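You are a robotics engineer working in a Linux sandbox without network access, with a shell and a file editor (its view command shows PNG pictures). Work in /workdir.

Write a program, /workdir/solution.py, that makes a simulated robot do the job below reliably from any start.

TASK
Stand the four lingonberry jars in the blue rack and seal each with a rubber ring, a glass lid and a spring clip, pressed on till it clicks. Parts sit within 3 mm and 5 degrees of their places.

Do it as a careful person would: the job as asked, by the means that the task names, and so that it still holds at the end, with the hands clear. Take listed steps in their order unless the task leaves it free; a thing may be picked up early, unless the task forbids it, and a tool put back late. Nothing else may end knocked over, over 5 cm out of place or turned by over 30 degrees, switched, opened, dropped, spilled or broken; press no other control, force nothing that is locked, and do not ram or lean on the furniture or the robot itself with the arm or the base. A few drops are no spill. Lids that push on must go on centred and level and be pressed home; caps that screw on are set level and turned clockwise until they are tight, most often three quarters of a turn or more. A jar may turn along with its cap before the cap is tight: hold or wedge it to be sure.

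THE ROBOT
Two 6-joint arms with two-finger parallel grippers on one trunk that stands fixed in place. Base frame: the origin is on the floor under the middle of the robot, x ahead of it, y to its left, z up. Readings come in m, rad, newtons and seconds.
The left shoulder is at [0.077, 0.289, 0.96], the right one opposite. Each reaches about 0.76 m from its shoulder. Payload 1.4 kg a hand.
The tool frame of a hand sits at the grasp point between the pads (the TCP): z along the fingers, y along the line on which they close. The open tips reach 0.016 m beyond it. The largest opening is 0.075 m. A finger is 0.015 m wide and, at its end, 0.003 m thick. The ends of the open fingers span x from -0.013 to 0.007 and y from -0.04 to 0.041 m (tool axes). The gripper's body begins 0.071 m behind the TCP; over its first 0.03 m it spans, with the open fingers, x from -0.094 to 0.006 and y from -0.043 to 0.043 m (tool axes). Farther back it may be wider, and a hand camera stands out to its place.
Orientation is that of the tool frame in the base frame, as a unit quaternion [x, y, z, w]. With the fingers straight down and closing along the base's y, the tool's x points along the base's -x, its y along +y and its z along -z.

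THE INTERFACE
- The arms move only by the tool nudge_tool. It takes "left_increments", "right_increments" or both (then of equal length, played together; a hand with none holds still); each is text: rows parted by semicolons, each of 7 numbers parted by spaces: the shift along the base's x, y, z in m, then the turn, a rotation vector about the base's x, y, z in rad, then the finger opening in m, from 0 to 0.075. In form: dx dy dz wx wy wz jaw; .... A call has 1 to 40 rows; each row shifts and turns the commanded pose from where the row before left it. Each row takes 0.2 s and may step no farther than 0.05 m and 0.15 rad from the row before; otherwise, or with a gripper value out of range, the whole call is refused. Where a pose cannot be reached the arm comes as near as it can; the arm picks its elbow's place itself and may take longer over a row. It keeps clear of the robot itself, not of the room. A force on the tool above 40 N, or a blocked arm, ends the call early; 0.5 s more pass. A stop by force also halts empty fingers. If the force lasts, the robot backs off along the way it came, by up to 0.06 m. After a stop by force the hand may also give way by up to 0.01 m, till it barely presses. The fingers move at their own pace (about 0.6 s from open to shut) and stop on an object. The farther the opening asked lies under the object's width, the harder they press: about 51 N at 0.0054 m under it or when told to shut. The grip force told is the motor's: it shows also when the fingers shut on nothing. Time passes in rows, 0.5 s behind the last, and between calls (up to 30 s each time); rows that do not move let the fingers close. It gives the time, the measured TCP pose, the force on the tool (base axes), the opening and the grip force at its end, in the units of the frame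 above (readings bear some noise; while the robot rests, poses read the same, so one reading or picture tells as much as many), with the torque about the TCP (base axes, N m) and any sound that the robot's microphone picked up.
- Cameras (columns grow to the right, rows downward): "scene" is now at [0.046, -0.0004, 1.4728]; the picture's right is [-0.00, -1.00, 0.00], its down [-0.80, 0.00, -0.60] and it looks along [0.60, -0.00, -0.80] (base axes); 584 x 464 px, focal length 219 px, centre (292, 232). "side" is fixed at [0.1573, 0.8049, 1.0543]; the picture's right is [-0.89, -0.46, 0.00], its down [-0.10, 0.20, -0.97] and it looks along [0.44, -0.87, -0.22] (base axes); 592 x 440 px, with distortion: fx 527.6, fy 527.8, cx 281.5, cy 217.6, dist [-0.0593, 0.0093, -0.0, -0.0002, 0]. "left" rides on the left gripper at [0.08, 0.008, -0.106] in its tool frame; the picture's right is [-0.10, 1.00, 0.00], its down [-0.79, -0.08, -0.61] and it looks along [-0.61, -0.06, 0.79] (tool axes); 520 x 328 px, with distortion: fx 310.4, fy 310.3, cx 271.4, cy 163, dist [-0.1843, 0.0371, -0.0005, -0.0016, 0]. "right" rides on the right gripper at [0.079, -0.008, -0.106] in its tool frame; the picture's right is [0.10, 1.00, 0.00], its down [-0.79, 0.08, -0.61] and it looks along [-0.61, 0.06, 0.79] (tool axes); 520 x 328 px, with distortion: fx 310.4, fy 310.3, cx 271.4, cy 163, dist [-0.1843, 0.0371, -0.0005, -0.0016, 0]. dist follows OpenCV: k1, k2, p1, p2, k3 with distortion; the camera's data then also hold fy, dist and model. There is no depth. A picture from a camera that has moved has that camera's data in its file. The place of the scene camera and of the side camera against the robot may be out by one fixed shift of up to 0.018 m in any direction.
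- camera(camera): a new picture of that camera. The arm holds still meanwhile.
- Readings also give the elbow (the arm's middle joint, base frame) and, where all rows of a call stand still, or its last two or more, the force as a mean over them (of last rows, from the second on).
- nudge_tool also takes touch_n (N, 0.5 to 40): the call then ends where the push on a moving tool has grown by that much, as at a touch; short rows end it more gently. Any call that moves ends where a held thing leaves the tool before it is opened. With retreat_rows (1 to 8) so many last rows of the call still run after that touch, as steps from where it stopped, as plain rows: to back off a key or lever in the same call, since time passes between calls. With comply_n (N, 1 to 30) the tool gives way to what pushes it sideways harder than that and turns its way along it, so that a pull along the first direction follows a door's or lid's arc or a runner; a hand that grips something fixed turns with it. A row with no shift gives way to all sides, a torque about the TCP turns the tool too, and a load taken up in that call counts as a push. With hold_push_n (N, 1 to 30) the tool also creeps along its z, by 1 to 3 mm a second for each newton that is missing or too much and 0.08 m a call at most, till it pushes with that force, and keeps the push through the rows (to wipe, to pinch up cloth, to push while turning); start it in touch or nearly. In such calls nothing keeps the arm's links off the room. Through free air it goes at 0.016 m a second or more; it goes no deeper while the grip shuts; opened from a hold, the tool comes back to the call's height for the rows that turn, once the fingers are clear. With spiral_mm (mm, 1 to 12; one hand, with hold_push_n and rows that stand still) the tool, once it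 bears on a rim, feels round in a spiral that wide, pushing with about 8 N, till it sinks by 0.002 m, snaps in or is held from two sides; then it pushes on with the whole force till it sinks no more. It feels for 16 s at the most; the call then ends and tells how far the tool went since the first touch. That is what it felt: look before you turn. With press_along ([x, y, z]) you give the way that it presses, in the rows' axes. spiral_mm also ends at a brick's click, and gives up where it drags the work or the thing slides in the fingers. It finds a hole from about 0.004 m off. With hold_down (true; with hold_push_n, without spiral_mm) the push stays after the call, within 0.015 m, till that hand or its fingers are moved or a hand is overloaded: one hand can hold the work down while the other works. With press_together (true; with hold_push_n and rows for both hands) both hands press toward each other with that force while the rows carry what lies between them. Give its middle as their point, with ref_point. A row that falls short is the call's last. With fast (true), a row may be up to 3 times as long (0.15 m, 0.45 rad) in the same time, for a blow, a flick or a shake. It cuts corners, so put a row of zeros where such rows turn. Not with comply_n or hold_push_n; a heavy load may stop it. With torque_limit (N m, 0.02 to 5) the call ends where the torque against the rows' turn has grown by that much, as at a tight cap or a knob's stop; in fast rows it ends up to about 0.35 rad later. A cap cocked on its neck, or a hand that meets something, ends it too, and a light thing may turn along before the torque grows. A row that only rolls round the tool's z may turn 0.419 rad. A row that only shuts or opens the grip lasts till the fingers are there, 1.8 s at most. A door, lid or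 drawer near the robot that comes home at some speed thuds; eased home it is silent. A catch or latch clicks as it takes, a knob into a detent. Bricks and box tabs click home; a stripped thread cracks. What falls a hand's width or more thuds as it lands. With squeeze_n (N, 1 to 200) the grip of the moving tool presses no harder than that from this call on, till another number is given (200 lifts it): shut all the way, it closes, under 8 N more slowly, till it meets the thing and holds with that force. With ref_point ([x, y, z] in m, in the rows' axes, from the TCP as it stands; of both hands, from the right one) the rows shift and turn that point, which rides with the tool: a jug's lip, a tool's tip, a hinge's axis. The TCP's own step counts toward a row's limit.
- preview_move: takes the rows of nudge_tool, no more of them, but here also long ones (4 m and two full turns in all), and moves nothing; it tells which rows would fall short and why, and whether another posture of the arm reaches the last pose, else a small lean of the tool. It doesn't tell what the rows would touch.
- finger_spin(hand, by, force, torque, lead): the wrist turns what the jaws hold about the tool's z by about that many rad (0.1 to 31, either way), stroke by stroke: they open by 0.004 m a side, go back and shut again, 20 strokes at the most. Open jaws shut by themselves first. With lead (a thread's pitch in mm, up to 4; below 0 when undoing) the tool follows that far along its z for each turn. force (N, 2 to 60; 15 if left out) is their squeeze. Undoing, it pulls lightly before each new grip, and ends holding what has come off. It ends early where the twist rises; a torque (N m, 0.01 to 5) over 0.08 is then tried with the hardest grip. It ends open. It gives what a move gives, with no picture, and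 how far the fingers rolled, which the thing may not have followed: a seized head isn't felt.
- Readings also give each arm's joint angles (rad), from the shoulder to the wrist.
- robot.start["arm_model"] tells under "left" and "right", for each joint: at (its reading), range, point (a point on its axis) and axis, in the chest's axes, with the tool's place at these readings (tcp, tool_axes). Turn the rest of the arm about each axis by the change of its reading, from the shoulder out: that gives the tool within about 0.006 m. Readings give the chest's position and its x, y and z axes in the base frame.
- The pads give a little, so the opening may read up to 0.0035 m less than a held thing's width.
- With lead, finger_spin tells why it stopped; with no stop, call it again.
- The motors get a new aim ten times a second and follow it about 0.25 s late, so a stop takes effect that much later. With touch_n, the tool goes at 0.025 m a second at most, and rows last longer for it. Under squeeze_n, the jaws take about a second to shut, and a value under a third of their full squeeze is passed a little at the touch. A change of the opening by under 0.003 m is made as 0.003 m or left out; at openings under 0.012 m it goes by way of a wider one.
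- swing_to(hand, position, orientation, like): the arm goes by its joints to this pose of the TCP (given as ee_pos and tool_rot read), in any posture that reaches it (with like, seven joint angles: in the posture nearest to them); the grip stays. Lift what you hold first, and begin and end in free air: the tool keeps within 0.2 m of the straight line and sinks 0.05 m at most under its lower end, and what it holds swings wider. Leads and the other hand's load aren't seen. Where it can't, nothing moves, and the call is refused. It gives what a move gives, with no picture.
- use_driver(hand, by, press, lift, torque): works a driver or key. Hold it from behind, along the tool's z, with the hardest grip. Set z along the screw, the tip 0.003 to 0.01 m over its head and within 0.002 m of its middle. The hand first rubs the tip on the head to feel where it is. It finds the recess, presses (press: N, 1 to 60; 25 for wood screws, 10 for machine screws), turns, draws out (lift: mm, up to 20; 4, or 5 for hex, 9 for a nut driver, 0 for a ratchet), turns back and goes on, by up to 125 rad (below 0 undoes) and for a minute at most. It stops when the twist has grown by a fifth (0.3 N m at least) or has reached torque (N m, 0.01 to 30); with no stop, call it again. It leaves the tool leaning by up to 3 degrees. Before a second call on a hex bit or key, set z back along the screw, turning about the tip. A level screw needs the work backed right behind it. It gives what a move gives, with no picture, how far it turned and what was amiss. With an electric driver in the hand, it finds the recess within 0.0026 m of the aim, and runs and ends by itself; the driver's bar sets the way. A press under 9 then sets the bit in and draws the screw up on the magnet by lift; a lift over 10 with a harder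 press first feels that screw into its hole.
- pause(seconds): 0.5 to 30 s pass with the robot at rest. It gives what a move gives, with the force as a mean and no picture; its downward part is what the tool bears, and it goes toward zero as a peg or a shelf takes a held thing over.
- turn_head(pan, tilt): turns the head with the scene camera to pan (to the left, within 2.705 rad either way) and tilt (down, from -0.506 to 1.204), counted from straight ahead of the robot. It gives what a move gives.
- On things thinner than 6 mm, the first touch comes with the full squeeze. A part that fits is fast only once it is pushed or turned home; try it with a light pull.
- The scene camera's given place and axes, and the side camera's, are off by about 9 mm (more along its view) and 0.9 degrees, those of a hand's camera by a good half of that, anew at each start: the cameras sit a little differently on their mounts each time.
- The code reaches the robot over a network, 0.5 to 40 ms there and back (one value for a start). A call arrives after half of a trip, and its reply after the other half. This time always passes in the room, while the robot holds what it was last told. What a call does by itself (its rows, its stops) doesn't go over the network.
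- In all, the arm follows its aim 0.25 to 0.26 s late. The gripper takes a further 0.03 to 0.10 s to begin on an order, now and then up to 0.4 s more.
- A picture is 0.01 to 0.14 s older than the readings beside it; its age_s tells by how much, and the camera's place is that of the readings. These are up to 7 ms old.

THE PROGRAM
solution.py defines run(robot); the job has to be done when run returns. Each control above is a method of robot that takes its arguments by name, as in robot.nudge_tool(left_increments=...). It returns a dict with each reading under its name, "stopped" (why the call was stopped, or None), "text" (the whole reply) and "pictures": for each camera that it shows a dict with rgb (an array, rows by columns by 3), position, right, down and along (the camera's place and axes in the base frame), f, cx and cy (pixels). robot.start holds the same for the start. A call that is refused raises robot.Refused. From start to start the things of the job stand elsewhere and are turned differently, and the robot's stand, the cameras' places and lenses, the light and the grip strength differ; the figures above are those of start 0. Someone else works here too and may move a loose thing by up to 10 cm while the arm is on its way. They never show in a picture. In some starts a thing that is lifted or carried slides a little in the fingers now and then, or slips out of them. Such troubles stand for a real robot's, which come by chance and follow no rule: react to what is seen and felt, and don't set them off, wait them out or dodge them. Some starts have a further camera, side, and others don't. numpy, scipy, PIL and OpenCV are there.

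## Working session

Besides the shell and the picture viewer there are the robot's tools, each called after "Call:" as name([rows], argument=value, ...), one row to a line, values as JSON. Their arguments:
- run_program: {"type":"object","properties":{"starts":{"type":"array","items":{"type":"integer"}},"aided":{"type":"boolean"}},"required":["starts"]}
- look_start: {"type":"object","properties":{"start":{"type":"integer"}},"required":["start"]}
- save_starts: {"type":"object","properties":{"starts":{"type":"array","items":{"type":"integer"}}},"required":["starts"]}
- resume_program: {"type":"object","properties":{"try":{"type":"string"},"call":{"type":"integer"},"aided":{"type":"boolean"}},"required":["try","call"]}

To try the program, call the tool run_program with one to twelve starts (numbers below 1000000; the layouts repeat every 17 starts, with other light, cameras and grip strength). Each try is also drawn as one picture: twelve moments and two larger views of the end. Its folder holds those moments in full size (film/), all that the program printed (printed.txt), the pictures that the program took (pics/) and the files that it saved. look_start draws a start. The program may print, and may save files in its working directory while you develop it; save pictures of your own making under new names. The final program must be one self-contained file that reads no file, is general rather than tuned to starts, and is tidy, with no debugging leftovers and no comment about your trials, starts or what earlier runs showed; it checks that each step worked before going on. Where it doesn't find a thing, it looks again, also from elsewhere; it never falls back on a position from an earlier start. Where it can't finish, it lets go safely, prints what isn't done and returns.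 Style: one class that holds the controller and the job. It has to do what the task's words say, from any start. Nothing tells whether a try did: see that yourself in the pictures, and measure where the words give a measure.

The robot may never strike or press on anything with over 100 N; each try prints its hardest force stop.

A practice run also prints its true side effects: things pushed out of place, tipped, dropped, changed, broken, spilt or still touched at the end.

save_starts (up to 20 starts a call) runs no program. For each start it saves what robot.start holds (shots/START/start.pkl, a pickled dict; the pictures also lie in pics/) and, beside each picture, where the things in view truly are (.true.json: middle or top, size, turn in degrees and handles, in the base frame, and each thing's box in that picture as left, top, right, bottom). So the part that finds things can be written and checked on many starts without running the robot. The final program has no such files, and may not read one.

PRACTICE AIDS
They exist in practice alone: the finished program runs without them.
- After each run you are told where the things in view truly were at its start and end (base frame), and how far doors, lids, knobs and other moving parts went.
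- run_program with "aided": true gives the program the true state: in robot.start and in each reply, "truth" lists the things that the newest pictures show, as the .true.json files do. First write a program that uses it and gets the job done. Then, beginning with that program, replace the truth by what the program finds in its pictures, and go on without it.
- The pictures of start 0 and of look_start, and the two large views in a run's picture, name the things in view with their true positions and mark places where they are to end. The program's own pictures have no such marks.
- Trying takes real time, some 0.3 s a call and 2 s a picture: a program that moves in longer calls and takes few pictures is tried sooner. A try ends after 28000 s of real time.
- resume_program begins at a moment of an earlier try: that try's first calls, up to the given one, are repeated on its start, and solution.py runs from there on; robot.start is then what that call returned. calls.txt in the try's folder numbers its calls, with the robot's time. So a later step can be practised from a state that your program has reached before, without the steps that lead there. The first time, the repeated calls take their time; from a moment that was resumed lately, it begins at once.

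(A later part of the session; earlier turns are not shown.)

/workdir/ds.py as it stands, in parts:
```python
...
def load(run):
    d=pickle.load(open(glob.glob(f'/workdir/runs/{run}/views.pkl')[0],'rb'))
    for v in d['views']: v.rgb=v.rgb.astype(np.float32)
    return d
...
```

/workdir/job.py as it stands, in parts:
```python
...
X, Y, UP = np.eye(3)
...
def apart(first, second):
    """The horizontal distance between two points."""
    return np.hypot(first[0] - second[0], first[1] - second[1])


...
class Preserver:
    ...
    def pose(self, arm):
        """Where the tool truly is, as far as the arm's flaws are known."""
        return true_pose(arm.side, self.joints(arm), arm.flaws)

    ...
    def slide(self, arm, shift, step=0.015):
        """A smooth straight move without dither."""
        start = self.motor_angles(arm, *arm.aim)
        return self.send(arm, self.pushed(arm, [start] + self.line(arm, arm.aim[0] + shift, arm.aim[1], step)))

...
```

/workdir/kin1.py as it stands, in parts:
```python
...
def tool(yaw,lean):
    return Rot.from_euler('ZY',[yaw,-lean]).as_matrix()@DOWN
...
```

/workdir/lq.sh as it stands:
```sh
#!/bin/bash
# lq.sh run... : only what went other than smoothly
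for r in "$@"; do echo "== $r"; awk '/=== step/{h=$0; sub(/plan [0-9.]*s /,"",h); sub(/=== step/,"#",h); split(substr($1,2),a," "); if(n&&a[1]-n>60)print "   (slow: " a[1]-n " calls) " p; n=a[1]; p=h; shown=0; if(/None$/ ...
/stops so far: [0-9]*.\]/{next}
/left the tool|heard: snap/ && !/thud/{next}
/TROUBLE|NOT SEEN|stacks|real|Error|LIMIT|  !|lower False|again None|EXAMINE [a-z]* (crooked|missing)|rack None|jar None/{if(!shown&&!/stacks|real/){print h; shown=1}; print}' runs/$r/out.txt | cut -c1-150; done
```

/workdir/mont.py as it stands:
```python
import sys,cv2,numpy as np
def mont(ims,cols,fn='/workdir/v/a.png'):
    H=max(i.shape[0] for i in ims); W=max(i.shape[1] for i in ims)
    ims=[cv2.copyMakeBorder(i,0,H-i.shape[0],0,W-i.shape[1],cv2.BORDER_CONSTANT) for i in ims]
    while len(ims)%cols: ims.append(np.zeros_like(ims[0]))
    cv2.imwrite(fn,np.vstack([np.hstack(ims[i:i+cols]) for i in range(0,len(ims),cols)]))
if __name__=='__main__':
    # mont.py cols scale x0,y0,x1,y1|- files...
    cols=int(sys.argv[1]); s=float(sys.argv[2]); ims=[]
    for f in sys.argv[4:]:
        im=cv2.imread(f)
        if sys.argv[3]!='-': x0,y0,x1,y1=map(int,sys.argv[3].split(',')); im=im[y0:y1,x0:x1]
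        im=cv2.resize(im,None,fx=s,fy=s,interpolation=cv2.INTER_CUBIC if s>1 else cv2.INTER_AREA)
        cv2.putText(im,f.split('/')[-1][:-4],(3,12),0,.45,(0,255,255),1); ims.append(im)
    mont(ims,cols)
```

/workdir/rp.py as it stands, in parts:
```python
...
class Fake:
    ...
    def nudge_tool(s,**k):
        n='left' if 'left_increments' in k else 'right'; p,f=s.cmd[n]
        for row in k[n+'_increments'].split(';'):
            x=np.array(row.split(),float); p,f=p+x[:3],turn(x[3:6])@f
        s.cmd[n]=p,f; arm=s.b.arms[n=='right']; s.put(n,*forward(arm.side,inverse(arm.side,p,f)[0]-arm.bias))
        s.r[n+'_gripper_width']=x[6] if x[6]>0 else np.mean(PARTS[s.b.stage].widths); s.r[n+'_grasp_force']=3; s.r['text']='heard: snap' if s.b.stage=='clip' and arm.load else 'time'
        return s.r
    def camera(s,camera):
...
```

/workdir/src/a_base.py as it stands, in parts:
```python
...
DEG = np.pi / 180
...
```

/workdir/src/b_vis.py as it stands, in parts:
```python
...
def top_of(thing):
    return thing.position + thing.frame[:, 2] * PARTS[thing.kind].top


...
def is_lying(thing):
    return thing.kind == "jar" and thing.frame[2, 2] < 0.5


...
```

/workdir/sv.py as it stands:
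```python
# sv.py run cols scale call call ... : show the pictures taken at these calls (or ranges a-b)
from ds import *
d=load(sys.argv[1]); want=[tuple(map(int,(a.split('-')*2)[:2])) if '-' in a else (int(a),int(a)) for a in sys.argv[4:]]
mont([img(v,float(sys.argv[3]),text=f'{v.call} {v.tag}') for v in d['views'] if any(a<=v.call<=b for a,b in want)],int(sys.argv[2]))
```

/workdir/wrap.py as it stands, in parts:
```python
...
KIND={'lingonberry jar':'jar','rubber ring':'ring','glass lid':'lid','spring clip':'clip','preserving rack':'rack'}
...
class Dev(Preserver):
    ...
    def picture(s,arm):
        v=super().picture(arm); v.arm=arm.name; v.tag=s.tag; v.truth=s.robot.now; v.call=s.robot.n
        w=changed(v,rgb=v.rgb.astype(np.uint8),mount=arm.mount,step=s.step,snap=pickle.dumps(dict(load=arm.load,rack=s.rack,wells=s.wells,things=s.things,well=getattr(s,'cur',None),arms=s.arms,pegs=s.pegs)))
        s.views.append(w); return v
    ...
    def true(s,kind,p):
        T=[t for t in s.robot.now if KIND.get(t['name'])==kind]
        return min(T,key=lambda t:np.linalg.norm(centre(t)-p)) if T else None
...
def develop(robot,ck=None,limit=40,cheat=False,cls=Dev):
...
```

```bash
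cd /workdir && ./lq.sh $(ls runs | grep ^053_); ls runs | grep ^05
```

```text
== 053_start34
[52 91s] # 1 jar known 5 left [0.397 0.342 0.749] tilt 1.4 cost 1.5 lean 30 yaw 7 side 0
[65 117s] TROUBLE the jar is not in the hand
[70 122s]  NOT SEEN [0.4713 0.1624 0.75  ] tilt 0.0 score 0.61 ([0.373, 0.259, 0.778], 87)
[70 122s] # 2 jar known 4 left [0.513 0.142 0.738] tilt 1.0 cost 0.5 lean 15 yaw -34 side 0
[73 128s]  NOT SEEN [0.5128 0.1418 0.7383] tilt 1.0 score 0.55 ([0.373, 0.259, 0.778], 87)
[76 131s]  NOT SEEN [0.5128 0.1418 0.7383] tilt 1.0 score 0.55 ([0.373, 0.259, 0.778], 87)
[79 135s] TROUBLE the jar is not where it was
[171 303s] # 6 jar known 1 None
[178 314s] # 7 jar known 1 left [0.411 0.244 0.775] tilt 86.6 cost 11.3 lean 30 yaw 0 side 0
[190 336s] TROUBLE the jar is not in the hand
[192 338s] # 8 jar known 1 left [0.413 0.241 0.774] tilt 86.6 cost 29.7 lean 30 yaw 0 side 0
[195 342s]  NOT SEEN [0.4127 0.2414 0.7742] tilt 86.6 score 0.66 ([0.461, -0.022, 0.784], 0)
[198 346s] TROUBLE the jar is not where it was
[200 351s] # 9 jar known 1 left [0.52  0.127 0.739] tilt 15.3 cost 2.0 lean 30 yaw -21 side 0
[203 357s]  NOT SEEN [0.52   0.127  0.7386] tilt 15.3 score 0.53 ([0.561, -0.015, 0.784], 0)
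[209 366s]  NOT SEEN [0.5405 0.1115 0.7318] tilt 16.4 score 0.54 ([0.561, -0.015, 0.784], 0)
[212 370s]  NOT SEEN [0.5405 0.1115 0.7318] tilt 16.4 score 0.54 ([0.561, -0.015, 0.784], 0)
[222 391s] TROUBLE the jar is not where it was
[224 396s] # 10 jar known 0 None
[237 417s] # 11 jar known 1 left [0.543 0.076 0.738] tilt 0.6 cost 2.1 lean 30 yaw -55 side 0
[241 430s]  NOT SEEN [0.5426 0.0756 0.7384] tilt 0.6 score 0.52 ([0.561, -0.015, 0.784], 0)
[244 434s]  NOT SEEN [0.5426 0.0756 0.7384] tilt 0.6 score 0.52 ([0.561, -0.015, 0.784], 0)
[255 456s] TROUBLE the jar is not where it was
[257 460s]   ! left ['left hand out of reach, approached as far as the arm can: row 2 (row 2: joint 4 at its end (1 is at the should']
[257 460s] # 12 jar known 0 None
   (slow: 97 calls) [257 460s] # 13 ring known 4 right [0.392 0.125 0.766] tilt 3.4 cost 0.8 lean 25 yaw 52 side -1
[354 614s] # 14 ring known 3 right [ 0.546 -0.258  0.766] tilt 2.5 cost 0.4 lean 20 yaw 5 side -1
[395 680s]  EXAMINE ring crooked tilt 8.7 0.94 (1.8 -0.1 3.5) truth (0.818, 9, '(2.0 0.0)')
[444 757s] # 16 lid known 4 right [ 0.576 -0.329  0.743] tilt 0.4 cost 0.6 lean 20 yaw -33 side 0
[447 764s]  NOT SEEN [ 0.5761 -0.3288  0.7428] tilt 0.4 score 0.91 ([0.515, -0.334, 0.756], 0)
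[450 767s]  NOT SEEN [ 0.5761 -0.3288  0.7428] tilt 0.4 score 0.91 ([0.515, -0.334, 0.756], 0)
[453 770s] TROUBLE the lid is not where it was
[455 774s] # 17 lid known 4 right [ 0.51  -0.346  0.745] tilt 4.8 cost 0.4 lean 20 yaw -21 side 0
[465 791s] TROUBLE the lid is not in the hand
[547 931s] # 21 clip known 4 left [0.479 0.217 0.746] tilt 1.6 cost 0.4 lean 20 yaw -11 side 0
[550 938s]  NOT SEEN [0.4791 0.2165 0.7463] tilt 1.6 score 0.73 ([0.35, 0.189, 0.767], 11)
[553 941s]  NOT SEEN [0.4791 0.2165 0.7463] tilt 1.6 score 0.73 ([0.35, 0.189, 0.767], 11)
[563 957s] TROUBLE the clip is not where it was
[666 1149s] # 25 jar known 0 None
[669 1152s] # 26 jar known 1 right [0.543 0.085 0.737] tilt 0.5 cost 2.6 lean 35 yaw 24 side 0
[672 1160s]  NOT SEEN [0.5427 0.0853 0.7371] tilt 0.5 score 0.60 ([0.56, -0.016, 0.784], 0)
[675 1164s]  NOT SEEN [0.5427 0.0853 0.7371] tilt 0.5 score 0.60 ([0.56, -0.016, 0.784], 0)
[683 1184s] TROUBLE the jar is not where it was
[685 1190s] # 27 jar known 1 right [0.538 0.083 0.736] tilt 0.4 cost 2.8 lean 35 yaw 24 side 0
[688 1195s]  NOT SEEN [0.5377 0.0834 0.7362] tilt 0.4 score 0.58 ([0.56, -0.016, 0.784], 0)
[691 1199s]  NOT SEEN [0.5377 0.0834 0.7362] tilt 0.4 score 0.58 ([0.56, -0.016, 0.784], 0)
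[702 1225s] TROUBLE the jar is not where it was
[704 1230s] # 28 jar known 0 None
[724 1272s] # 29 jar known 1 right [0.539 0.083 0.737] tilt 0.5 cost 2.6 lean 35 yaw 24 side 0
[727 1281s]  NOT SEEN [0.5391 0.0826 0.7372] tilt 0.5 score 0.59 ([0.56, -0.016, 0.784], 0)
[730 1284s]  NOT SEEN [0.5391 0.0826 0.7372] tilt 0.5 score 0.59 ([0.56, -0.016, 0.784], 0)
[741 1309s] TROUBLE the jar is not where it was
[743 1315s] # 30 jar known 0 None
[743 1315s] # 30 jar known 0 None
[744 1318s] TROUBLE Well 1: not done, it lacks jar, ring, lid, clip
[744 1318s] stacks [0, 4, 4, 4]
[744 1318s] real 2359
== 053_start37
[149 256s] # 5 ring known 4 left [ 0.265 -0.15   0.766] tilt 3.0 cost 0.0 lean 10 yaw -65 side -1
[207 346s]  EXAMINE ring crooked tilt 9.3 0.88 (2.4 -0.8 6.5) truth (0.818, 10, '(1.0 -2.0)')
   (slow: 70 calls) [149 256s] # 5 ring known 4 left [ 0.265 -0.15   0.766] tilt 3.0 cost 0.0 lean 10 yaw -65 side -1
[219 367s] # 6 ring known 3 left [0.279 0.234 0.766] tilt 3.2 cost 0.2 lean 10 yaw -47 side -1
[257 428s]  EXAMINE ring crooked tilt 9.8 0.93 (3.7 2.2 3.3) truth (0.818, 10, '(-1.0 2.0)')
[270 449s] # 7 ring known 2 left [0.447 0.256 0.766] tilt 2.9 cost 0.0 lean 10 yaw -7 side -1
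[307 506s]  EXAMINE ring crooked tilt 9.9 0.91 (3.3 1.1 4.3) truth (0.818, 11, '(1.0 -2.0)')
== 053_start38
[99 171s] # 3 jar known 2 left [0.531 0.337 0.763] tilt 87.4 cost 1.1 lean 10 yaw 0 side 0
[129 221s]  rack None
[246 416s] # 7 ring known 2 right [ 0.457 -0.261  0.766] tilt 2.6 cost 0.0 lean 10 yaw 6 side -1
[315 523s]  EXAMINE ring crooked tilt 9.4 0.95 (1.9 -3.0 1.4) truth (0.818, 9, '(0.0 -1.0)')
   (slow: 81 calls) [246 416s] # 7 ring known 2 right [ 0.457 -0.261  0.766] tilt 2.6 cost 0.0 lean 10 yaw 6 side -1
[369 605s] # 9 lid known 4 right [ 0.524 -0.457  0.74 ] tilt 17.4 cost 2.3 lean 30 yaw -4 side 0
[387 637s]  lower False load off seat (6.9 6.1 7.4)
[445 730s] # 12 lid known 1 left [0.515 0.173 0.733] tilt 19.3 cost 5.4 lean 25 yaw -1 side 0
[469 774s]  lower False load off seat (1.9 -3.3 6.2)
[474 782s]  lower False load off seat (2.1 -3.6 5.5)
[481 794s]  lower False load off seat (0.4 -1.8 5.6)
[487 804s]  lower False load off seat (1.9 -3.0 5.7)
[494 817s]  lower False load off seat (1.3 -2.6 5.5)
[503 835s]  lower False load off seat (0.9 0.1 5.5)
[504 836s] TROUBLE the lid doesn't go down onto its seat
   (slow: 65 calls) [445 730s] # 12 lid known 1 left [0.515 0.173 0.733] tilt 19.3 cost 5.4 lean 25 yaw -1 side 0
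[669 1133s] stacks [4, 4, 4, 4]
[669 1133s] real 2252
== 053_start41
[155 268s] # 5 ring known 4 left [0.563 0.219 0.766] tilt 1.4 cost 0.2 lean 15 yaw -9 side 1
[191 327s]  EXAMINE ring crooked tilt 9.7 0.95 (-3.4 -0.7 2.3) truth (0.818, 10, '(-1.0 -1.0)')
[261 431s] # 7 ring known 2 right [ 0.564 -0.166  0.766] tilt 1.9 cost 0.3 lean 15 yaw -0 side 1
[293 483s]  jar None
[407 664s] # 11 lid known 2 left [0.594 0.317 0.749] tilt 5.0 cost 0.6 lean 20 yaw 2 side 0
[432 704s]  jar None
[588 959s] stacks [4, 4, 4, 4]
[588 959s] real 1927
== 053_start43
[99 173s] # 3 jar known 2 right [ 0.371 -0.529  0.751] tilt 1.0 cost 0.4 lean 15 yaw -36 side 0
[103 182s]  NOT SEEN [ 0.3714 -0.5295  0.7506] tilt 1.0 score 0.73 ([0.399, -0.484, 0.786], 0)
[134 235s] # 4 jar known 1 right [ 0.599 -0.533  0.747] tilt 14.1 cost 3.8 lean 45 yaw -23 side 0
[154 271s]  rack None
[157 279s]  lower False load off seat (13.1 2.1 7.7)
[160 282s]  rack None
[163 291s]  lower False load off seat (12.9 2.4 7.5)
[166 294s]  rack None
[169 302s]  lower False load off seat (17.8 5.2 19.9)
[172 306s]  rack None
[180 320s]  jar None
[180 320s]  EXAMINE jar missing tilt 0.0 0.55 (-0.0 -0.0 0.5) truth (0.784, 0, '(0.0 0.0)')
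[226 400s] # 6 ring known 3 right [ 0.365 -0.326  0.766] tilt 2.8 cost 0.0 lean 10 yaw -5 side -1
[262 458s]  EXAMINE ring crooked tilt 8.8 0.90 (1.3 -2.9 4.1) truth (0.818, 8, '(1.0 0.0)')
[315 545s] # 8 ring known 1 left [0.555 0.056 0.766] tilt 2.0 cost 0.3 lean 15 yaw 4 side -1
[383 652s]  NOT SEEN [0.5584 0.0477 0.766 ] tilt 31.0 score 0.93 ([0.551, 0.037, 0.759], 39)
   (slow: 93 calls) [315 545s] # 8 ring known 1 left [0.555 0.056 0.766] tilt 2.0 cost 0.3 lean 15 yaw 4 side -1
[641 1099s] stacks [4, 4, 4, 4]
[641 1099s] real 2159
== 053_start47
[100 172s] # 3 jar known 2 right [ 0.597 -0.452  0.74 ] tilt 0.7 cost 1.1 lean 25 yaw -16 side 0
[122 215s]  rack None
   (slow: 67 calls) [269 454s] # 8 ring known 1 left [0.325 0.145 0.766] tilt 2.4 cost 0.0 lean 10 yaw -30 side -1
050_start15
050_start31
050_start33
051_start33
051_start39
053_start34
053_start37
053_start38
053_start41
053_start43
053_start47
```

```bash
cd /workdir && awk -F'[][ ]' '($2>=44 && $2<=70)||($2>=168 && $2<=198)' runs/053_start34/out.txt | cut -c1-170; python3 sv.py 053_start34 5 0.5 50-70
```

```text
[45 75s]  survey {'jar': 4, 'ring': 3, 'lid': 4, 'clip': 2}
[48 82s]  survey {'jar': 4, 'ring': 4, 'lid': 4, 'clip': 3}
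[52 91s]  survey {'jar': 5, 'ring': 4, 'lid': 4, 'clip': 4}
[52 91s] === step 1 jar known 5 plan 1.4s left [0.397 0.342 0.749] tilt 1.4 cost 1.5 lean 30 yaw 7 side 0
[55 100s]  seen [0.3985 0.3423 0.7493] tilt 0.2 score 0.61 ([0.392, 0.347, 0.786], 0)
[58 105s]  again (4.0 -0.9 0.0)
[60 110s]  in err (-1.7 -0.1 -0.4)
[64 113s]  load (28.8 0.6 61.8) d (0.1 0.6 3.4) pitch 29.7 roll -0.6 score 0.77/0.53 w 0.0570
[65 117s]   ! left ['stopped in row 7 (left hand): the held thing left the tool; the commanded pose is now the measured one']
[65 117s] TROUBLE the jar is not in the hand
[70 122s]  NOT SEEN [0.4713 0.1624 0.75  ] tilt 0.0 score 0.61 ([0.373, 0.259, 0.778], 87)
[70 122s] === step 2 jar known 4 plan 1.7s left [0.513 0.142 0.738] tilt 1.0 cost 0.5 lean 15 yaw -34 side 0
[171 303s]  jar ('(0.1 -0.1 0.2)', 0.54)
[171 303s]  EXAMINE jar seated tilt 0.0 0.65 (-0.0 -0.0 1.3) truth (0.784, 0, '(0.0 0.0)')
[171 303s] === step 6 jar known 1 plan 1.1s None
[175 311s]  seen [0.3504 0.185  0.7452] tilt 10.2 score 0.71 ([0.35, 0.189, 0.767], 11)
[178 314s]  seen [0.4107 0.2441 0.7751] tilt 86.6 score 0.67 ([0.373, 0.259, 0.778], 87)
[178 314s] === step 7 jar known 1 plan 1.1s left [0.411 0.244 0.775] tilt 86.6 cost 11.3 lean 30 yaw 0 side 0
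[181 318s]  seen [0.4109 0.2433 0.7742] tilt 86.6 score 0.66 ([0.373, 0.259, 0.778], 87)
[185 326s]  again (1.8 -1.8 0.0)
[187 331s]  in err (2.8 2.0 5.5)
[190 336s]   ! left ['heard: crash', 'stopped in row 4 (left hand): the held thing left the tool; the commanded pose is now the measured one']
[190 336s] TROUBLE the jar is not in the hand
[192 338s] === step 8 jar known 1 plan 1.0s left [0.413 0.241 0.774] tilt 86.6 cost 29.7 lean 30 yaw 0 side 0
[195 342s]  NOT SEEN [0.4127 0.2414 0.7742] tilt 86.6 score 0.66 ([0.461, -0.022, 0.784], 0)
[198 346s]  survey {'jar': 4, 'ring': 4, 'lid': 4, 'clip': 4}
[198 346s] TROUBLE the jar is not where it was
```

View /workdir/v/a.png

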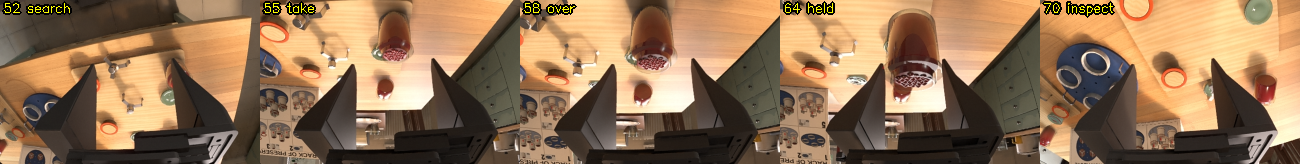

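```bash
cd /workdir && python3 sv.py 053_start34 3 0.85 175-198; python3 - <<'E'
from ds import *
d=load('053_start34')
for v in d['views']:
    if v.call in(70,181,185,195,198): print(v.call,[(t['name'][:4],t['centre'],t['tilt'],t['yaw']) for t in v.truth if apart(t['centre'],(.42,.24))<.3 and KIND.get(t['name']) in('jar','clip')])
E
```

```text
70 [('ling', [0.678, 0.33, 0.768], 87, 80.0), ('ling', [0.373, 0.259, 0.778], 87, -106.0), ('spri', [0.634, 0.206, 0.762], 0, 104.0), ('spri', [0.35, 0.189, 0.767], 11, -79.0)]
181 [('ling', [0.461, -0.022, 0.784], 0, 2.0), ('ling', [0.561, -0.015, 0.784], 0, -178.0), ('ling', [0.373, 0.259, 0.778], 87, -106.0), ('spri', [0.634, 0.206, 0.762], 0, 104.0), ('spri', [0.35, 0.189, 0.767], 11, -79.0)]
185 [('ling', [0.461, -0.022, 0.784], 0, 2.0), ('ling', [0.561, -0.015, 0.784], 0, -178.0), ('ling', [0.373, 0.259, 0.778], 87, -106.0), ('spri', [0.634, 0.206, 0.762], 0, 104.0), ('spri', [0.35, 0.189, 0.767], 11, -79.0)]
195 [('ling', [0.461, -0.022, 0.784], 0, 2.0), ('ling', [0.561, -0.015, 0.784], 0, -178.0), ('spri', [0.634, 0.206, 0.762], 0, 104.0), ('spri', [0.35, 0.189, 0.767], 11, -79.0)]
198 [('ling', [0.461, -0.022, 0.784], 0, 2.0), ('ling', [0.561, -0.015, 0.784], 0, -178.0), ('spri', [0.634, 0.206, 0.762], 0, 104.0), ('spri', [0.35, 0.189, 0.767], 11, -79.0)]
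```

View /workdir/v/a.png

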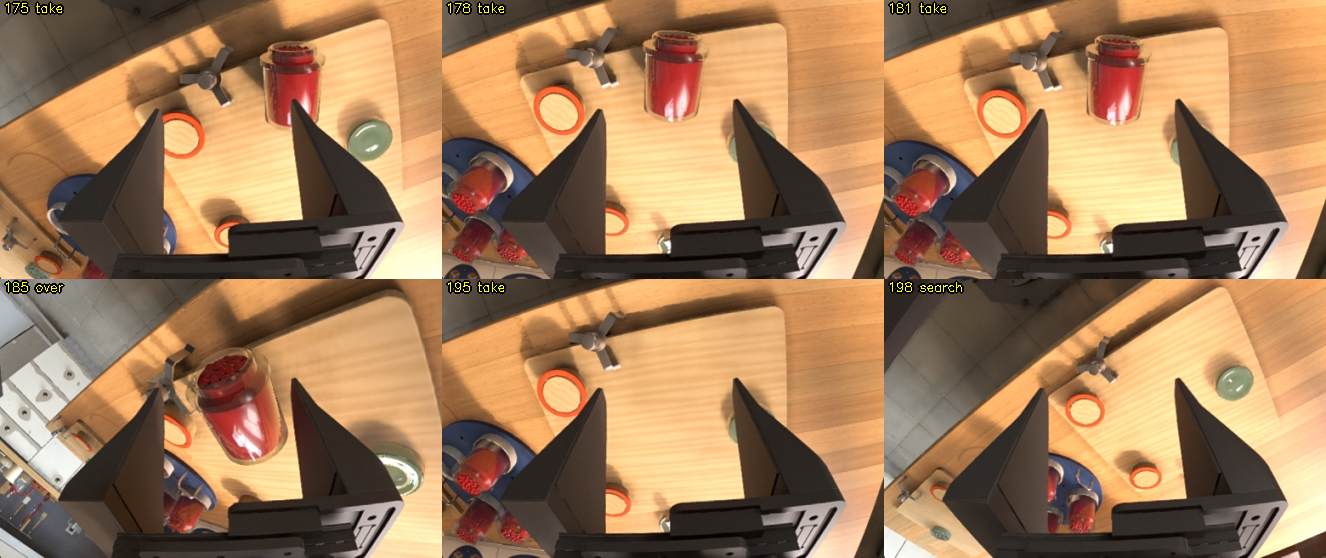

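```bash
cd /workdir && ls runs/053_start34/ck | tr '\n' ' ' && cat > solution.py <<'E'
import os; os.environ['OMP_NUM_THREADS']=os.environ['OPENBLAS_NUM_THREADS']='1'
import sys; sys.path.insert(0,'/workdir')
from wrap import *
class T(Dev):
    def tell(s,arm,what):
        r=s.reading; s.picture(arm); p,f=s.pose(arm); t=s.true('jar',p)
        print(what,'tcp',p.round(4),'w',r[arm.name+'_gripper_width'],'grip',r[arm.name+'_grasp_force'],'F',r[arm.name+'_contact_force'],t and (t['centre'],t['tilt'],t['yaw']),r['stopped'],s.heard)
    def rise(s,arm,h):
        print(s.pose(arm)[1].round(2),arm.load.position,arm.load.frame.round(2))
        s.tell(arm,'gripped')
        for k in range(9):
            s.slide(arm,UP*.01,.012); s.tell(arm,k)
        raise KeyboardInterrupt
def run(robot): develop(robot,'/workdir/runs/053_start34/ck/178.pkl',cls=T)
E
```

```text
113.pkl 144.pkl 171.pkl 178.pkl 192.pkl 200.pkl 224.pkl 237.pkl 257.pkl 354.pkl 407.pkl 444.pkl 455.pkl 467.pkl 495.pkl 52.pkl 523.pkl 547.pkl 565.pkl 599.pkl 634.pkl 666.pkl 669.pkl 685.pkl 70.pkl 704.pkl 724.pkl 743.pkl 81.pkl 
```

Call:
resume_program(try="053_start34", call=178, aided=true)

```text
start 34: the program ran to its end; ended at 340 s after 29 calls; force stops 0; side effects: none; picture: runs/054_start34/film.png
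truly, at the start (base frame, m): preserving rack middle [0.513, -0.068, 0.759], turned -87.0 degrees; lingonberry jar middle [0.678, 0.33, 0.768], turned 80.0 degrees; rubber ring middle [0.56, 0.13, 0.767], turned -90.0 degrees; glass lid middle [0.64, 0.208, 0.746], turned -118.0 degrees; lingonberry jar middle [0.636, -0.449, 0.776], turned 135.0 degrees; rubber ring middle [0.551, -0.249, 0.767], turned -87.0 degrees; glass lid middle [0.578, -0.322, 0.756], turned 74.0 degrees; lingonberry jar middle [0.392, 0.347, 0.786], turned -90.0 degrees; rubber ring middle [0.39, 0.13, 0.767], turned -90.0 degrees; glass lid middle [0.475, 0.33, 0.756], turned -90.0 degrees; lingonberry jar middle [0.393, -0.459, 0.786], turned -87.0 degrees; rubber ring middle [0.381, -0.259, 0.767], turned -87.0 degrees; glass lid middle [0.478, -0.454, 0.756], turned -87.0 degrees; spring clip middle [0.468, 0.217, 0.772], turned 122.0 degrees; spring clip middle [0.472, -0.251, 0.772], turned -62.0 degrees; spring clip middle [0.359, 0.205, 0.77], turned -115.0 degrees
truly, at the end (base frame, m): preserving rack middle [0.513, -0.068, 0.759], turned -87.0 degrees; lingonberry jar middle [0.461, -0.022, 0.784], turned 2.0 degrees; rubber ring middle [0.56, 0.13, 0.767], turned -90.0 degrees; glass lid middle [0.64, 0.208, 0.746], turned -118.0 degrees; lingonberry jar middle [0.561, -0.015, 0.784], turned -178.0 degrees; rubber ring middle [0.551, -0.249, 0.767], turned -87.0 degrees; glass lid middle [0.578, -0.322, 0.756], turned 74.0 degrees; lingonberry jar middle [0.38, 0.233, 0.786], turned -148.0 degrees; rubber ring middle [0.39, 0.13, 0.767], turned -90.0 degrees; glass lid middle [0.475, 0.33, 0.756], turned -90.0 degrees; lingonberry jar middle [0.566, -0.116, 0.784],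 turned -41.0 degrees; rubber ring middle [0.381, -0.259, 0.767], turned -87.0 degrees; glass lid middle [0.478, -0.454, 0.756], turned -87.0 degrees; spring clip middle [0.634, 0.206, 0.762], turned 104.0 degrees; spring clip middle [0.472, -0.251, 0.772], turned -62.0 degrees; spring clip middle [0.35, 0.189, 0.767], turned -79.0 degrees
[[-0.86  0.49 -0.14]
 [ 0.49  0.73 -0.47]
 [-0.13 -0.47 -0.87]] [-0.0566  0.      0.0091] [[-0.12  0.26  0.96]
 [-0.14  0.95 -0.27]
 [-0.98 -0.17 -0.08]]
gripped tcp [0.3563 0.2616 0.7786] w 0.0589 grip 20.1 F [3.8, 0.1, 0.7] ([0.373, 0.258, 0.778], 87, -105.0) None 
0 tcp [0.355  0.2612 0.7802] w 0.0589 grip 5.8 F [-3.5, -1.1, -3.4] ([0.372, 0.257, 0.779], 86, -106.0) None 
1 tcp [0.3565 0.2616 0.791 ] w 0.0589 grip 4.8 F [-1.6, -0.3, -3.7] ([0.372, 0.256, 0.786], 72, -113.0) None 
2 tcp [0.357  0.2616 0.8008] w 0.0585 grip 3.2 F [-0.6, -0.1, -4.6] ([0.37, 0.255, 0.791], 56, -125.0) None 
3 tcp [0.3558 0.262  0.8132] w 0.0578 grip 3.3 F [0.2, 0.1, 0.3] ([0.364, 0.252, 0.793], 43, -137.0) stopped in row 1 (left hand): the held thing left the tool; the commanded pose is now the measured one 
4 tcp [0.3576 0.2619 0.8233] w 0.0441 grip 0.1 F [0.2, -0.2, -0.6] ([0.38, 0.233, 0.786], 0, -148.0) stopped in row 1 (left hand): the held thing left the tool; the commanded pose is now the measured one 
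5 tcp [0.358  0.2624 0.8329] w 0.0293 grip 0.0 F [3.3, 0.6, -1.5] ([0.38, 0.233, 0.786], 0, -148.0) None 
6 tcp [0.3588 0.2626 0.8424] w 0.0171 grip 0.0 F [2.8, 1.0, -3.4] ([0.38, 0.233, 0.786], 0, -148.0) None 
7 tcp [0.3579 0.2631 0.8528] w 0.0 grip 10.6 F [4.1, 0.6, -2.3] ([0.38, 0.233, 0.786], 0, -148.0) None 
8 tcp [0.3579 0.2628 0.8622] w 0.0 grip 10.2 F [-1.3, -0.8, -1.8] ([0.38, 0.233, 0.786], 0, -148.0) None
```

```bash
cd /workdir && cat > t59.py <<'E'
from ds import *
import re
for r in sorted(glob.glob('runs/04[3-9]_*/views.pkl')+glob.glob('runs/05[0-3]_*/views.pkl')):
    run=r.split('/')[1]
    try: d=pickle.load(open(r,'rb'))
    except Exception as e: continue
    L=open(f'runs/{run}/out.txt').read().split('\n')
    for v in d['views']:
        if v.tag!='over' or not v.truth: continue
        J=[t for t in v.truth if 'jar' in t['name'] and t['tilt']>60 and apart(t['centre'],v.tool[0])<.07]
        if not J: continue
        s=pickle.loads(v.snap); jar=min([t for t in s['things'] if t.kind=='jar'],key=lambda t:apart(top_of(t),v.tool[0]))
        if apart(top_of(jar),v.tool[0])>.05 or not is_lying(jar): continue
        f=v.tool[1]; ax=jar.frame[:,2]; y=J[0]['yaw']*DEG
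        tr=[l for l in L if l.startswith('[') and v.call<int(l[1:].split()[0])<v.call+14]
        e=[l.split('in err')[1] for l in tr if 'in err' in l][:1]
        w=[l.split(' w ')[1] for l in tr if ' load (' in l][:1]
        print(run,v.call,np.round(J[0]['centre'],2),f'roll {np.arcsin(f[2,1])/DEG:.0f} skew {np.arcsin(f[:,1]@ax)/DEG:.0f} fingers along axis {np.arcsin(f[:,2]@ax)/DEG:.0f} x.axis {f[:,0]@ax:.1f}',e,w,'LOST' if any('not in the hand' in l for l in tr) else '')
E
python3 t59.py; sed -n 330,440p src/a_base.py | grep -n "JAR\|FRUIT\|HEAP\|FLANGE\|NECK" | head
```

```text
046_start10 53 [ 0.39 -0.61  0.77] roll -0 skew -0 fingers along axis -1 x.axis -1.0 [' (0.3 0.5 -1.2)'] ['0.0571'] 
047_start17 147 [0.68 0.33 0.77] roll -0 skew 0 fingers along axis 41 x.axis -0.8 [' (1.7 2.1 0.8)'] ['0.0568'] 
047_start19 82 [ 0.38 -0.41  0.77] roll 0 skew 0 fingers along axis -2 x.axis -1.0 [' (1.0 -1.1 2.4)'] [] LOST
047_start21 113 [0.58 0.33 0.77] roll -0 skew 0 fingers along axis 23 x.axis -0.9 [' (-0.2 0.2 0.2)'] ['0.0572'] 
047_start35 102 [0.35 0.49 0.77] roll 0 skew 0 fingers along axis -5 x.axis -1.0 [' (0.5 0.9 0.9)'] ['0.0573'] 
048_start11 137 [0.57 0.34 0.77] roll 6 skew -8 fingers along axis 18 x.axis -0.9 [' (0.2 0.8 2.7)'] ['0.0574'] 
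048_start22 68 [ 0.53 -0.39  0.77] roll -0 skew -0 fingers along axis 18 x.axis -0.9 [' (-1.6 0.1 -1.4)'] ['0.0572'] 
048_start24 126 [0.67 0.45 0.77] roll 0 skew -0 fingers along axis 44 x.axis -0.7 [' (1.2 1.8 1.5)'] [] 
048_start24 136 [0.67 0.45 0.77] roll -0 skew 0 fingers along axis 44 x.axis -0.7 [' (1.2 1.8 1.5)'] [] LOST
051_start33 106 [ 0.37 -0.56  0.77] roll 0 skew 0 fingers along axis -3 x.axis -1.0 [' (1.6 -1.1 3.2)'] ['0.0572'] 
051_start39 52 [ 0.53 -0.39  0.77] roll 0 skew 0 fingers along axis 19 x.axis -0.9 [' (-0.5 0.5 1.0)'] ['0.0572'] 
053_start34 87 [0.68 0.33 0.77] roll 0 skew 0 fingers along axis 40 x.axis -0.8 [' (-2.5 0.7 -2.8)'] ['0.0570'] 
053_start34 185 [0.37 0.26 0.78] roll -29 skew -16 fingers along axis -4 x.axis 1.0 [' (2.8 2.0 5.5)'] [] LOST
053_start38 107 [0.58 0.33 0.77] roll -0 skew -0 fingers along axis 18 x.axis -1.0 [' (2.2 -0.4 4.6)'] ['0.0572'] 
053_start41 129 [0.67 0.45 0.77] roll 24 skew 8 fingers along axis 43 x.axis -0.7 [' (3.3 1.2 2.9)'] ['0.0581'] 
```

```bash
cd /workdir && awk -F'[][ ]' '($2>=72 && $2<=92)' runs/047_start19/out.txt | cut -c1-170; ls runs/047_start19/ck | tr '\n' ' ';  awk -F'[][ ]' '($2>=126 && $2<=146)' runs/048_start24/out.txt | cut -c1-170; grep -n "^JAR\|^FRUIT\|^HEAP\|^FLANGE\|^NECK\|^RING\|^LID\|^BODY\|^PIECES" -A1 src/a_base.py | cut -c1-170
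```

```text
[76 126s]  jar ('(-0.3 -1.1 0.5)', 0.66)
[76 126s]  EXAMINE jar seated tilt 0.0 0.68 (-0.0 0.0 0.3) truth (0.784, 0, '(0.0 0.0)')
[76 126s] === step 2 jar known 3 plan 0.8s right [ 0.379 -0.378  0.764] tilt 87.5 cost 0.3 lean 10 yaw 0 side 0
[79 131s]  seen [ 0.3715 -0.3734  0.7702] tilt 87.7 score 0.60 ([0.384, -0.411, 0.768], 87)
[82 137s]  again (5.9 4.4 0.0)
[84 142s]  in err (1.0 -1.1 2.4)
[87 148s]   ! right ['stopped in row 4 (right hand): the held thing left the tool; the commanded pose is now the measured one']
[87 148s] TROUBLE the jar is not in the hand
[89 150s] === step 3 jar known 3 plan 0.8s right [ 0.377 -0.369  0.77 ] tilt 87.7 cost 0.3 lean 10 yaw 0 side 0
[92 155s]  seen [ 0.3888 -0.4081  0.74  ] tilt 0.3 score 0.78 ([0.403, -0.412, 0.776], 0)
117.pkl 145.pkl 168.pkl 226.pkl 279.pkl 322.pkl 375.pkl 399.pkl 427.pkl 453.pkl 47.pkl 478.pkl 512.pkl 544.pkl 575.pkl 76.pkl 89.pkl [126 209s]  again None
[126 209s] TROUBLE the jar is not where it was
[128 211s] === step 5 jar known 1 plan 0.7s left [0.644 0.438 0.77 ] tilt 88.9 cost 4.7 lean 10 yaw 0 side 0
[131 215s]  seen [0.6439 0.4368 0.7697] tilt 89.0 score 0.58 ([0.671, 0.453, 0.768], 87)
[136 225s]  again None
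[137 228s]  in err (1.2 1.8 1.5)
[140 234s]   ! left ['stopped in row 4 (left hand): the held thing left the tool; the commanded pose is now the measured one']
[140 234s] TROUBLE the jar is not in the hand
[142 236s] === step 6 jar known 1 plan 0.7s left [0.644 0.437 0.77 ] tilt 89.0 cost 4.6 lean 10 yaw 0 side 0
[145 239s]  seen [0.7071 0.4324 0.7397] tilt 0.1 score 0.53 ([0.691, 0.449, 0.776], 0)
[145 239s] TROUBLE there is no good way to take the jar
56:NECK_TOP = 0.8205
57-
--
401:BODY = {"jar": cylinder(0.029, 0, 0.073), "ring": cylinder(0.029, 0, 0.004), "lid": cylinder(0.028, 0, 0.013),
402-        "clip": cylinder(0.036, 0, 0.045)}
--
457:FRUIT, HEAP = MM * np.array([(24.4, 4.9, 54.2), (18.2, 54.2, 67.2)])
458:FLANGE, GLASS = MM * np.array([(29.0, 60.0, 63.1), (26.4, 1.3, 60.0)])
459:RING, RING_HOLE = MM * np.array([28.85, 0.6, 2.6]), 0.0225
460:LID = MM * np.array([27.8, 1.0, 11.3])
461-KNOB, HUB = MM * np.array([(7.6, 32.2, 44.1), (11.0, 26.5, 27.5)])
--
465:PIECES = {"jar": [BODY["jar"]], "lid": [BODY["lid"]],
466-          "ring": [cylinder(0.0035, 0, 0.003, 6) + spot for spot in circle(40, WALL)],
```

```bash
cd /workdir && cat > solution.py <<'E'
import os; os.environ['OMP_NUM_THREADS']=os.environ['OPENBLAS_NUM_THREADS']='1'
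import sys; sys.path.insert(0,'/workdir')
from wrap import *
class T(Dev):
    def tell(s,arm,what):
        r=s.reading; v=s.picture(arm); p,f=s.pose(arm); t=s.true('jar',p)
        print(what,'tcp',p.round(4),'w',r[arm.name+'_gripper_width'],'grip',r[arm.name+'_grasp_force'],t and (t['centre'],t['tilt'],t['yaw']),(r['stopped'] or '')[-60:],s.heard)
    def rise(s,arm,h):
        s.tell(arm,'gripped')
        for k in range(9):
            s.slide(arm,UP*.01,.012); s.tell(arm,k)
        raise KeyboardInterrupt
def run(robot): develop(robot,'/workdir/runs/047_start19/ck/76.pkl',cls=T)
E
```

```text
(no output)
```

Call:
resume_program(try="047_start19", call=76, aided=true)

```text
start 19: the program ran to its end; ended at 153 s after 28 calls; force stops 0; side effects: preserve jar3 is still touched; picture: runs/055_start19/film.png
truly, at the start (base frame, m): preserving rack middle [0.43, 0.096, 0.759], turned -98.0 degrees; lingonberry jar middle [0.557, 0.508, 0.786], turned -81.0 degrees; rubber ring middle [0.553, 0.289, 0.767], turned -93.0 degrees; glass lid middle [0.539, 0.41, 0.756], turned 178.0 degrees; lingonberry jar middle [0.573, -0.301, 0.786], turned -111.0 degrees; rubber ring middle [0.56, -0.1, 0.767], turned -90.0 degrees; glass lid middle [0.619, -0.207, 0.753], turned 161.0 degrees; lingonberry jar middle [0.358, 0.506, 0.786], turned 0.0 degrees; rubber ring middle [0.383, 0.298, 0.767], turned -93.0 degrees; glass lid middle [0.479, 0.493, 0.756], turned -93.0 degrees; lingonberry jar middle [0.384, -0.411, 0.768], turned -173.0 degrees; rubber ring middle [0.39, -0.1, 0.767], turned -90.0 degrees; glass lid middle [0.475, -0.3, 0.756], turned -90.0 degrees; spring clip middle [0.474, 0.293, 0.772], turned -93.0 degrees; spring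 clip middle [0.439, -0.212, 0.772], turned 176.0 degrees; spring clip middle [0.354, 0.42, 0.77], turned -73.0 degrees
truly, at the end (base frame, m): preserving rack middle [0.43, 0.096, 0.759], turned -98.0 degrees; lingonberry jar middle [0.557, 0.508, 0.786], turned -81.0 degrees; rubber ring middle [0.553, 0.289, 0.767], turned -93.0 degrees; glass lid middle [0.539, 0.41, 0.756], turned 178.0 degrees; lingonberry jar middle [0.473, 0.04, 0.784], turned -71.0 degrees; rubber ring middle [0.56, -0.1, 0.767], turned -90.0 degrees; glass lid middle [0.619, -0.207, 0.753], turned 161.0 degrees; lingonberry jar middle [0.358, 0.506, 0.786], turned 0.0 degrees; rubber ring middle [0.383, 0.298, 0.767], turned -93.0 degrees; glass lid middle [0.479, 0.493, 0.756], turned -93.0 degrees; lingonberry jar middle [0.382, -0.431, 0.827], turned -107.0 degrees; rubber ring middle [0.39, -0.1, 0.767], turned -90.0 degrees; glass lid middle [0.475, -0.3, 0.756], turned -90.0 degrees; spring clip middle [0.474, 0.293, 0.772], turned -93.0 degrees; spring clip middle [0.439, -0.212, 0.772], turned 176.0 degrees; spring clip middle [0.354, 0.42, 0.77], turned -73.0 degrees
gripped tcp [ 0.3725 -0.4309  0.7715] w 0.0577 grip 3.6 ([0.385, -0.411, 0.768], 87, -173.0)  
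0 tcp [ 0.3724 -0.4309  0.7783] w 0.0577 grip 3.7 ([0.385, -0.411, 0.771], 81, -149.0)  
1 tcp [ 0.3703 -0.4302  0.788 ] w 0.0577 grip 3.4 ([0.383, -0.411, 0.776], 70, -125.0)  
2 tcp [ 0.3691 -0.4289  0.7982] w 0.0574 grip 3.2 ([0.382, -0.413, 0.78], 57, -114.0)  
3 tcp [ 0.3704 -0.4307  0.809 ] w 0.0574 grip 5.0 ([0.383, -0.42, 0.784], 37, -108.0)  
4 tcp [ 0.3685 -0.4288  0.8163] w 0.0571 grip 5.3 ([0.382, -0.431, 0.786], 12, -107.0)  
5 tcp [ 0.37   -0.4297  0.8267] w 0.0571 grip 4.3 ([0.384, -0.432, 0.796], 12, -107.0)  
6 tcp [ 0.3699 -0.4298  0.8369] w 0.0571 grip 4.5 ([0.383, -0.432, 0.807], 12, -107.0)  
7 tcp [ 0.3692 -0.4302  0.8463] w 0.0571 grip 4.6 ([0.383, -0.431, 0.816], 12, -107.0)  
8 tcp [ 0.3687 -0.4292  0.8568] w 0.0571 grip 4.3 ([0.382, -0.431, 0.827], 12, -107.0)
```

```bash
cd /workdir && cat > solution.py <<'E'
import os; os.environ['OMP_NUM_THREADS']=os.environ['OPENBLAS_NUM_THREADS']='1'
import sys; sys.path.insert(0,'/workdir')
from wrap import *
class T(Dev):
    def tell(s,arm,what):
        r=s.reading; v=s.picture(arm); p,f=s.pose(arm); t=s.true('jar',p)
        print(what,'tcp',p.round(4),'w',r[arm.name+'_gripper_width'],'grip',r[arm.name+'_grasp_force'],t and (t['centre'],t['tilt'],t['yaw']),(r['stopped'] or '')[-80:],s.heard)
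    def rise(s,arm,h):
        s.slide(arm,UP*.02,.012); s.slide(arm,UP*.065,.02); s.tell(arm,'quick'); s.tell(arm,'quick')
        raise KeyboardInterrupt
def run(robot): develop(robot,'/workdir/runs/047_start19/ck/76.pkl',cls=T)
E
```

```text
(no output)
```

Call:
resume_program(try="047_start19", call=76, aided=true)

```text
start 19: the program ran to its end; ended at 148 s after 13 calls; force stops 0; side effects: preserve jar3 is still touched; picture: runs/056_start19/film.png
truly, at the start (base frame, m): preserving rack middle [0.43, 0.096, 0.759], turned -98.0 degrees; lingonberry jar middle [0.557, 0.508, 0.786], turned -81.0 degrees; rubber ring middle [0.553, 0.289, 0.767], turned -93.0 degrees; glass lid middle [0.539, 0.41, 0.756], turned 178.0 degrees; lingonberry jar middle [0.573, -0.301, 0.786], turned -111.0 degrees; rubber ring middle [0.56, -0.1, 0.767], turned -90.0 degrees; glass lid middle [0.619, -0.207, 0.753], turned 161.0 degrees; lingonberry jar middle [0.358, 0.506, 0.786], turned 0.0 degrees; rubber ring middle [0.383, 0.298, 0.767], turned -93.0 degrees; glass lid middle [0.479, 0.493, 0.756], turned -93.0 degrees; lingonberry jar middle [0.384, -0.411, 0.768], turned -173.0 degrees; rubber ring middle [0.39, -0.1, 0.767], turned -90.0 degrees; glass lid middle [0.475, -0.3, 0.756], turned -90.0 degrees; spring clip middle [0.474, 0.293, 0.772], turned -93.0 degrees; spring clip middle [0.439, -0.212, 0.772], turned 176.0 degrees; spring clip middle [0.354, 0.42, 0.77], turned -73.0 degrees
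truly, at the end (base frame, m): preserving rack middle [0.43, 0.096, 0.759], turned -98.0 degrees; lingonberry jar middle [0.557, 0.508, 0.786], turned -81.0 degrees; rubber ring middle [0.553, 0.289, 0.767], turned -93.0 degrees; glass lid middle [0.539, 0.41, 0.756], turned 178.0 degrees; lingonberry jar middle [0.473, 0.04, 0.784], turned -71.0 degrees; rubber ring middle [0.56, -0.1, 0.767], turned -90.0 degrees; glass lid middle [0.619, -0.207, 0.753], turned 161.0 degrees; lingonberry jar middle [0.358, 0.506, 0.786], turned 0.0 degrees; rubber ring middle [0.383, 0.298, 0.767], turned -93.0 degrees; glass lid middle [0.479, 0.493, 0.756], turned -93.0 degrees; lingonberry jar middle [0.384, -0.435, 0.815], turned -107.0 degrees; rubber ring middle [0.39, -0.1, 0.767], turned -90.0 degrees; glass lid middle [0.475, -0.3, 0.756], turned -90.0 degrees; spring clip middle [0.474, 0.293, 0.772], turned -93.0 degrees; spring clip middle [0.439, -0.212, 0.772], turned 176.0 degrees; spring clip middle [0.354, 0.42, 0.77], turned -73.0 degrees
quick tcp [ 0.3703 -0.4293  0.8499] w 0.0571 grip 6.2 ([0.384, -0.435, 0.815], 12, -107.0)  
quick tcp [ 0.3703 -0.4293  0.8499] w 0.0571 grip 6.2 ([0.384, -0.435, 0.815], 12, -107.0)
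```

```bash
cd /workdir && cat > solution.py <<'E'
import numpy as np
def run(robot):
    def tell(r):
        c=robot.camera(camera='right'); p=np.array(r['right_ee_pos']); t=min([t for t in c['truth'] if 'jar' in t['name']],key=lambda t:np.linalg.norm(t['centre']-p))
        print(p,r['right_gripper_width'],r['right_grasp_force'],t['centre'],t['tilt'],r['stopped'])
    tell(robot.start)
    for k in range(10): tell(robot.nudge_tool(right_increments='0 0 0.01 0 0 0 0'))
E
sed -n 82,88p runs/047_start19/calls.txt
```

```text
82 137.3 s camera
83 138.9 s nudge_tool
84 142.3 s nudge_tool
85 144.2 s nudge_tool
86 145.2 s nudge_tool
87 147.8 s nudge_tool
88 149.4 s nudge_tool
```

Call:
resume_program(try="047_start19", call=85, aided=true)

```text
start 19: the program ran to its end; ended at 153 s after 21 calls; force stops 0; side effects: none; picture: runs/057_start19/film.png
truly, at the start (base frame, m): preserving rack middle [0.43, 0.096, 0.759], turned -98.0 degrees; lingonberry jar middle [0.557, 0.508, 0.786], turned -81.0 degrees; rubber ring middle [0.553, 0.289, 0.767], turned -93.0 degrees; glass lid middle [0.539, 0.41, 0.756], turned 178.0 degrees; lingonberry jar middle [0.573, -0.301, 0.786], turned -111.0 degrees; rubber ring middle [0.56, -0.1, 0.767], turned -90.0 degrees; glass lid middle [0.619, -0.207, 0.753], turned 161.0 degrees; lingonberry jar middle [0.358, 0.506, 0.786], turned 0.0 degrees; rubber ring middle [0.383, 0.298, 0.767], turned -93.0 degrees; glass lid middle [0.479, 0.493, 0.756], turned -93.0 degrees; lingonberry jar middle [0.384, -0.411, 0.768], turned -173.0 degrees; rubber ring middle [0.39, -0.1, 0.767], turned -90.0 degrees; glass lid middle [0.475, -0.3, 0.756], turned -90.0 degrees; spring clip middle [0.474,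 0.293, 0.772], turned -93.0 degrees; spring clip middle [0.439, -0.212, 0.772], turned 176.0 degrees; spring clip middle [0.354, 0.42, 0.77], turned -73.0 degrees
truly, at the end (base frame, m): preserving rack middle [0.43, 0.096, 0.759], turned -98.0 degrees; lingonberry jar middle [0.557, 0.508, 0.786], turned -81.0 degrees; rubber ring middle [0.553, 0.289, 0.767], turned -93.0 degrees; glass lid middle [0.539, 0.41, 0.756], turned 178.0 degrees; lingonberry jar middle [0.473, 0.04, 0.784], turned -71.0 degrees; rubber ring middle [0.56, -0.1, 0.767], turned -90.0 degrees; glass lid middle [0.619, -0.207, 0.753], turned 161.0 degrees; lingonberry jar middle [0.358, 0.506, 0.786], turned 0.0 degrees; rubber ring middle [0.383, 0.298, 0.767], turned -93.0 degrees; glass lid middle [0.479, 0.493, 0.756], turned -93.0 degrees; lingonberry jar middle [0.388, -0.435, 0.776], turned -108.0 degrees; rubber ring middle [0.39, -0.1, 0.767], turned -90.0 degrees; glass lid middle [0.475, -0.3, 0.756], turned -90.0 degrees; spring clip middle [0.474, 0.293, 0.772], turned -93.0 degrees; spring clip middle [0.439, -0.212, 0.772], turned 176.0 degrees; spring clip middle [0.354, 0.42, 0.77], turned -73.0 degrees
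[ 0.38   -0.4377  0.7785] 0.0577 3.4 [0.384, -0.411, 0.768] 87 None
[ 0.3776 -0.4372  0.7793] 0.0577 3.5 [0.383, -0.41, 0.768] 87 None
[ 0.3753 -0.4352  0.7878] 0.0577 3.6 [0.381, -0.409, 0.772] 78 None
[ 0.3737 -0.4352  0.7985] 0.0577 3.8 [0.379, -0.41, 0.778] 66 None
[ 0.373  -0.4339  0.8072] 0.0577 3.1 [0.378, -0.412, 0.781] 53 None
[ 0.3734 -0.434   0.8159] 0.0574 3.5 [0.379, -0.419, 0.784] 33 None
[ 0.3782 -0.4375  0.8316] 0.0473 0.1 [0.388, -0.435, 0.776] 0 stopped in row 1 (right hand): the held thing left the tool; the commanded pose is now the measured one
[ 0.3748 -0.4357  0.8339] 0.0354 0.0 [0.388, -0.435, 0.776] 0 None
[ 0.3758 -0.4367  0.8436] 0.0241 0.0 [0.388, -0.435, 0.776] 0 None
[ 0.3755 -0.4359  0.8562] 0.0046 0.1 [0.388, -0.435, 0.776] 0 None
[ 0.3752 -0.4354  0.8628] 0.0 10.5 [0.388, -0.435, 0.776] 0 None
```

```bash
cd /workdir && python3 - <<'E'
import glob,cv2,numpy as np
rows=[]
for run,sl in(('057_start19',slice(0,7)),('055_start19',slice(2,9))):
    F=[f for f in sorted(glob.glob(f'runs/{run}/pics/*right.png')) if '/000_' not in f][sl]
    F=[F[i] for i in (0,3,4,5)]
    rows.append(np.hstack([cv2.imread(f)[:260,100:430] for f in F]))
cv2.imwrite('v/a.png',np.vstack(rows))
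E
```

```text
(no output)
```

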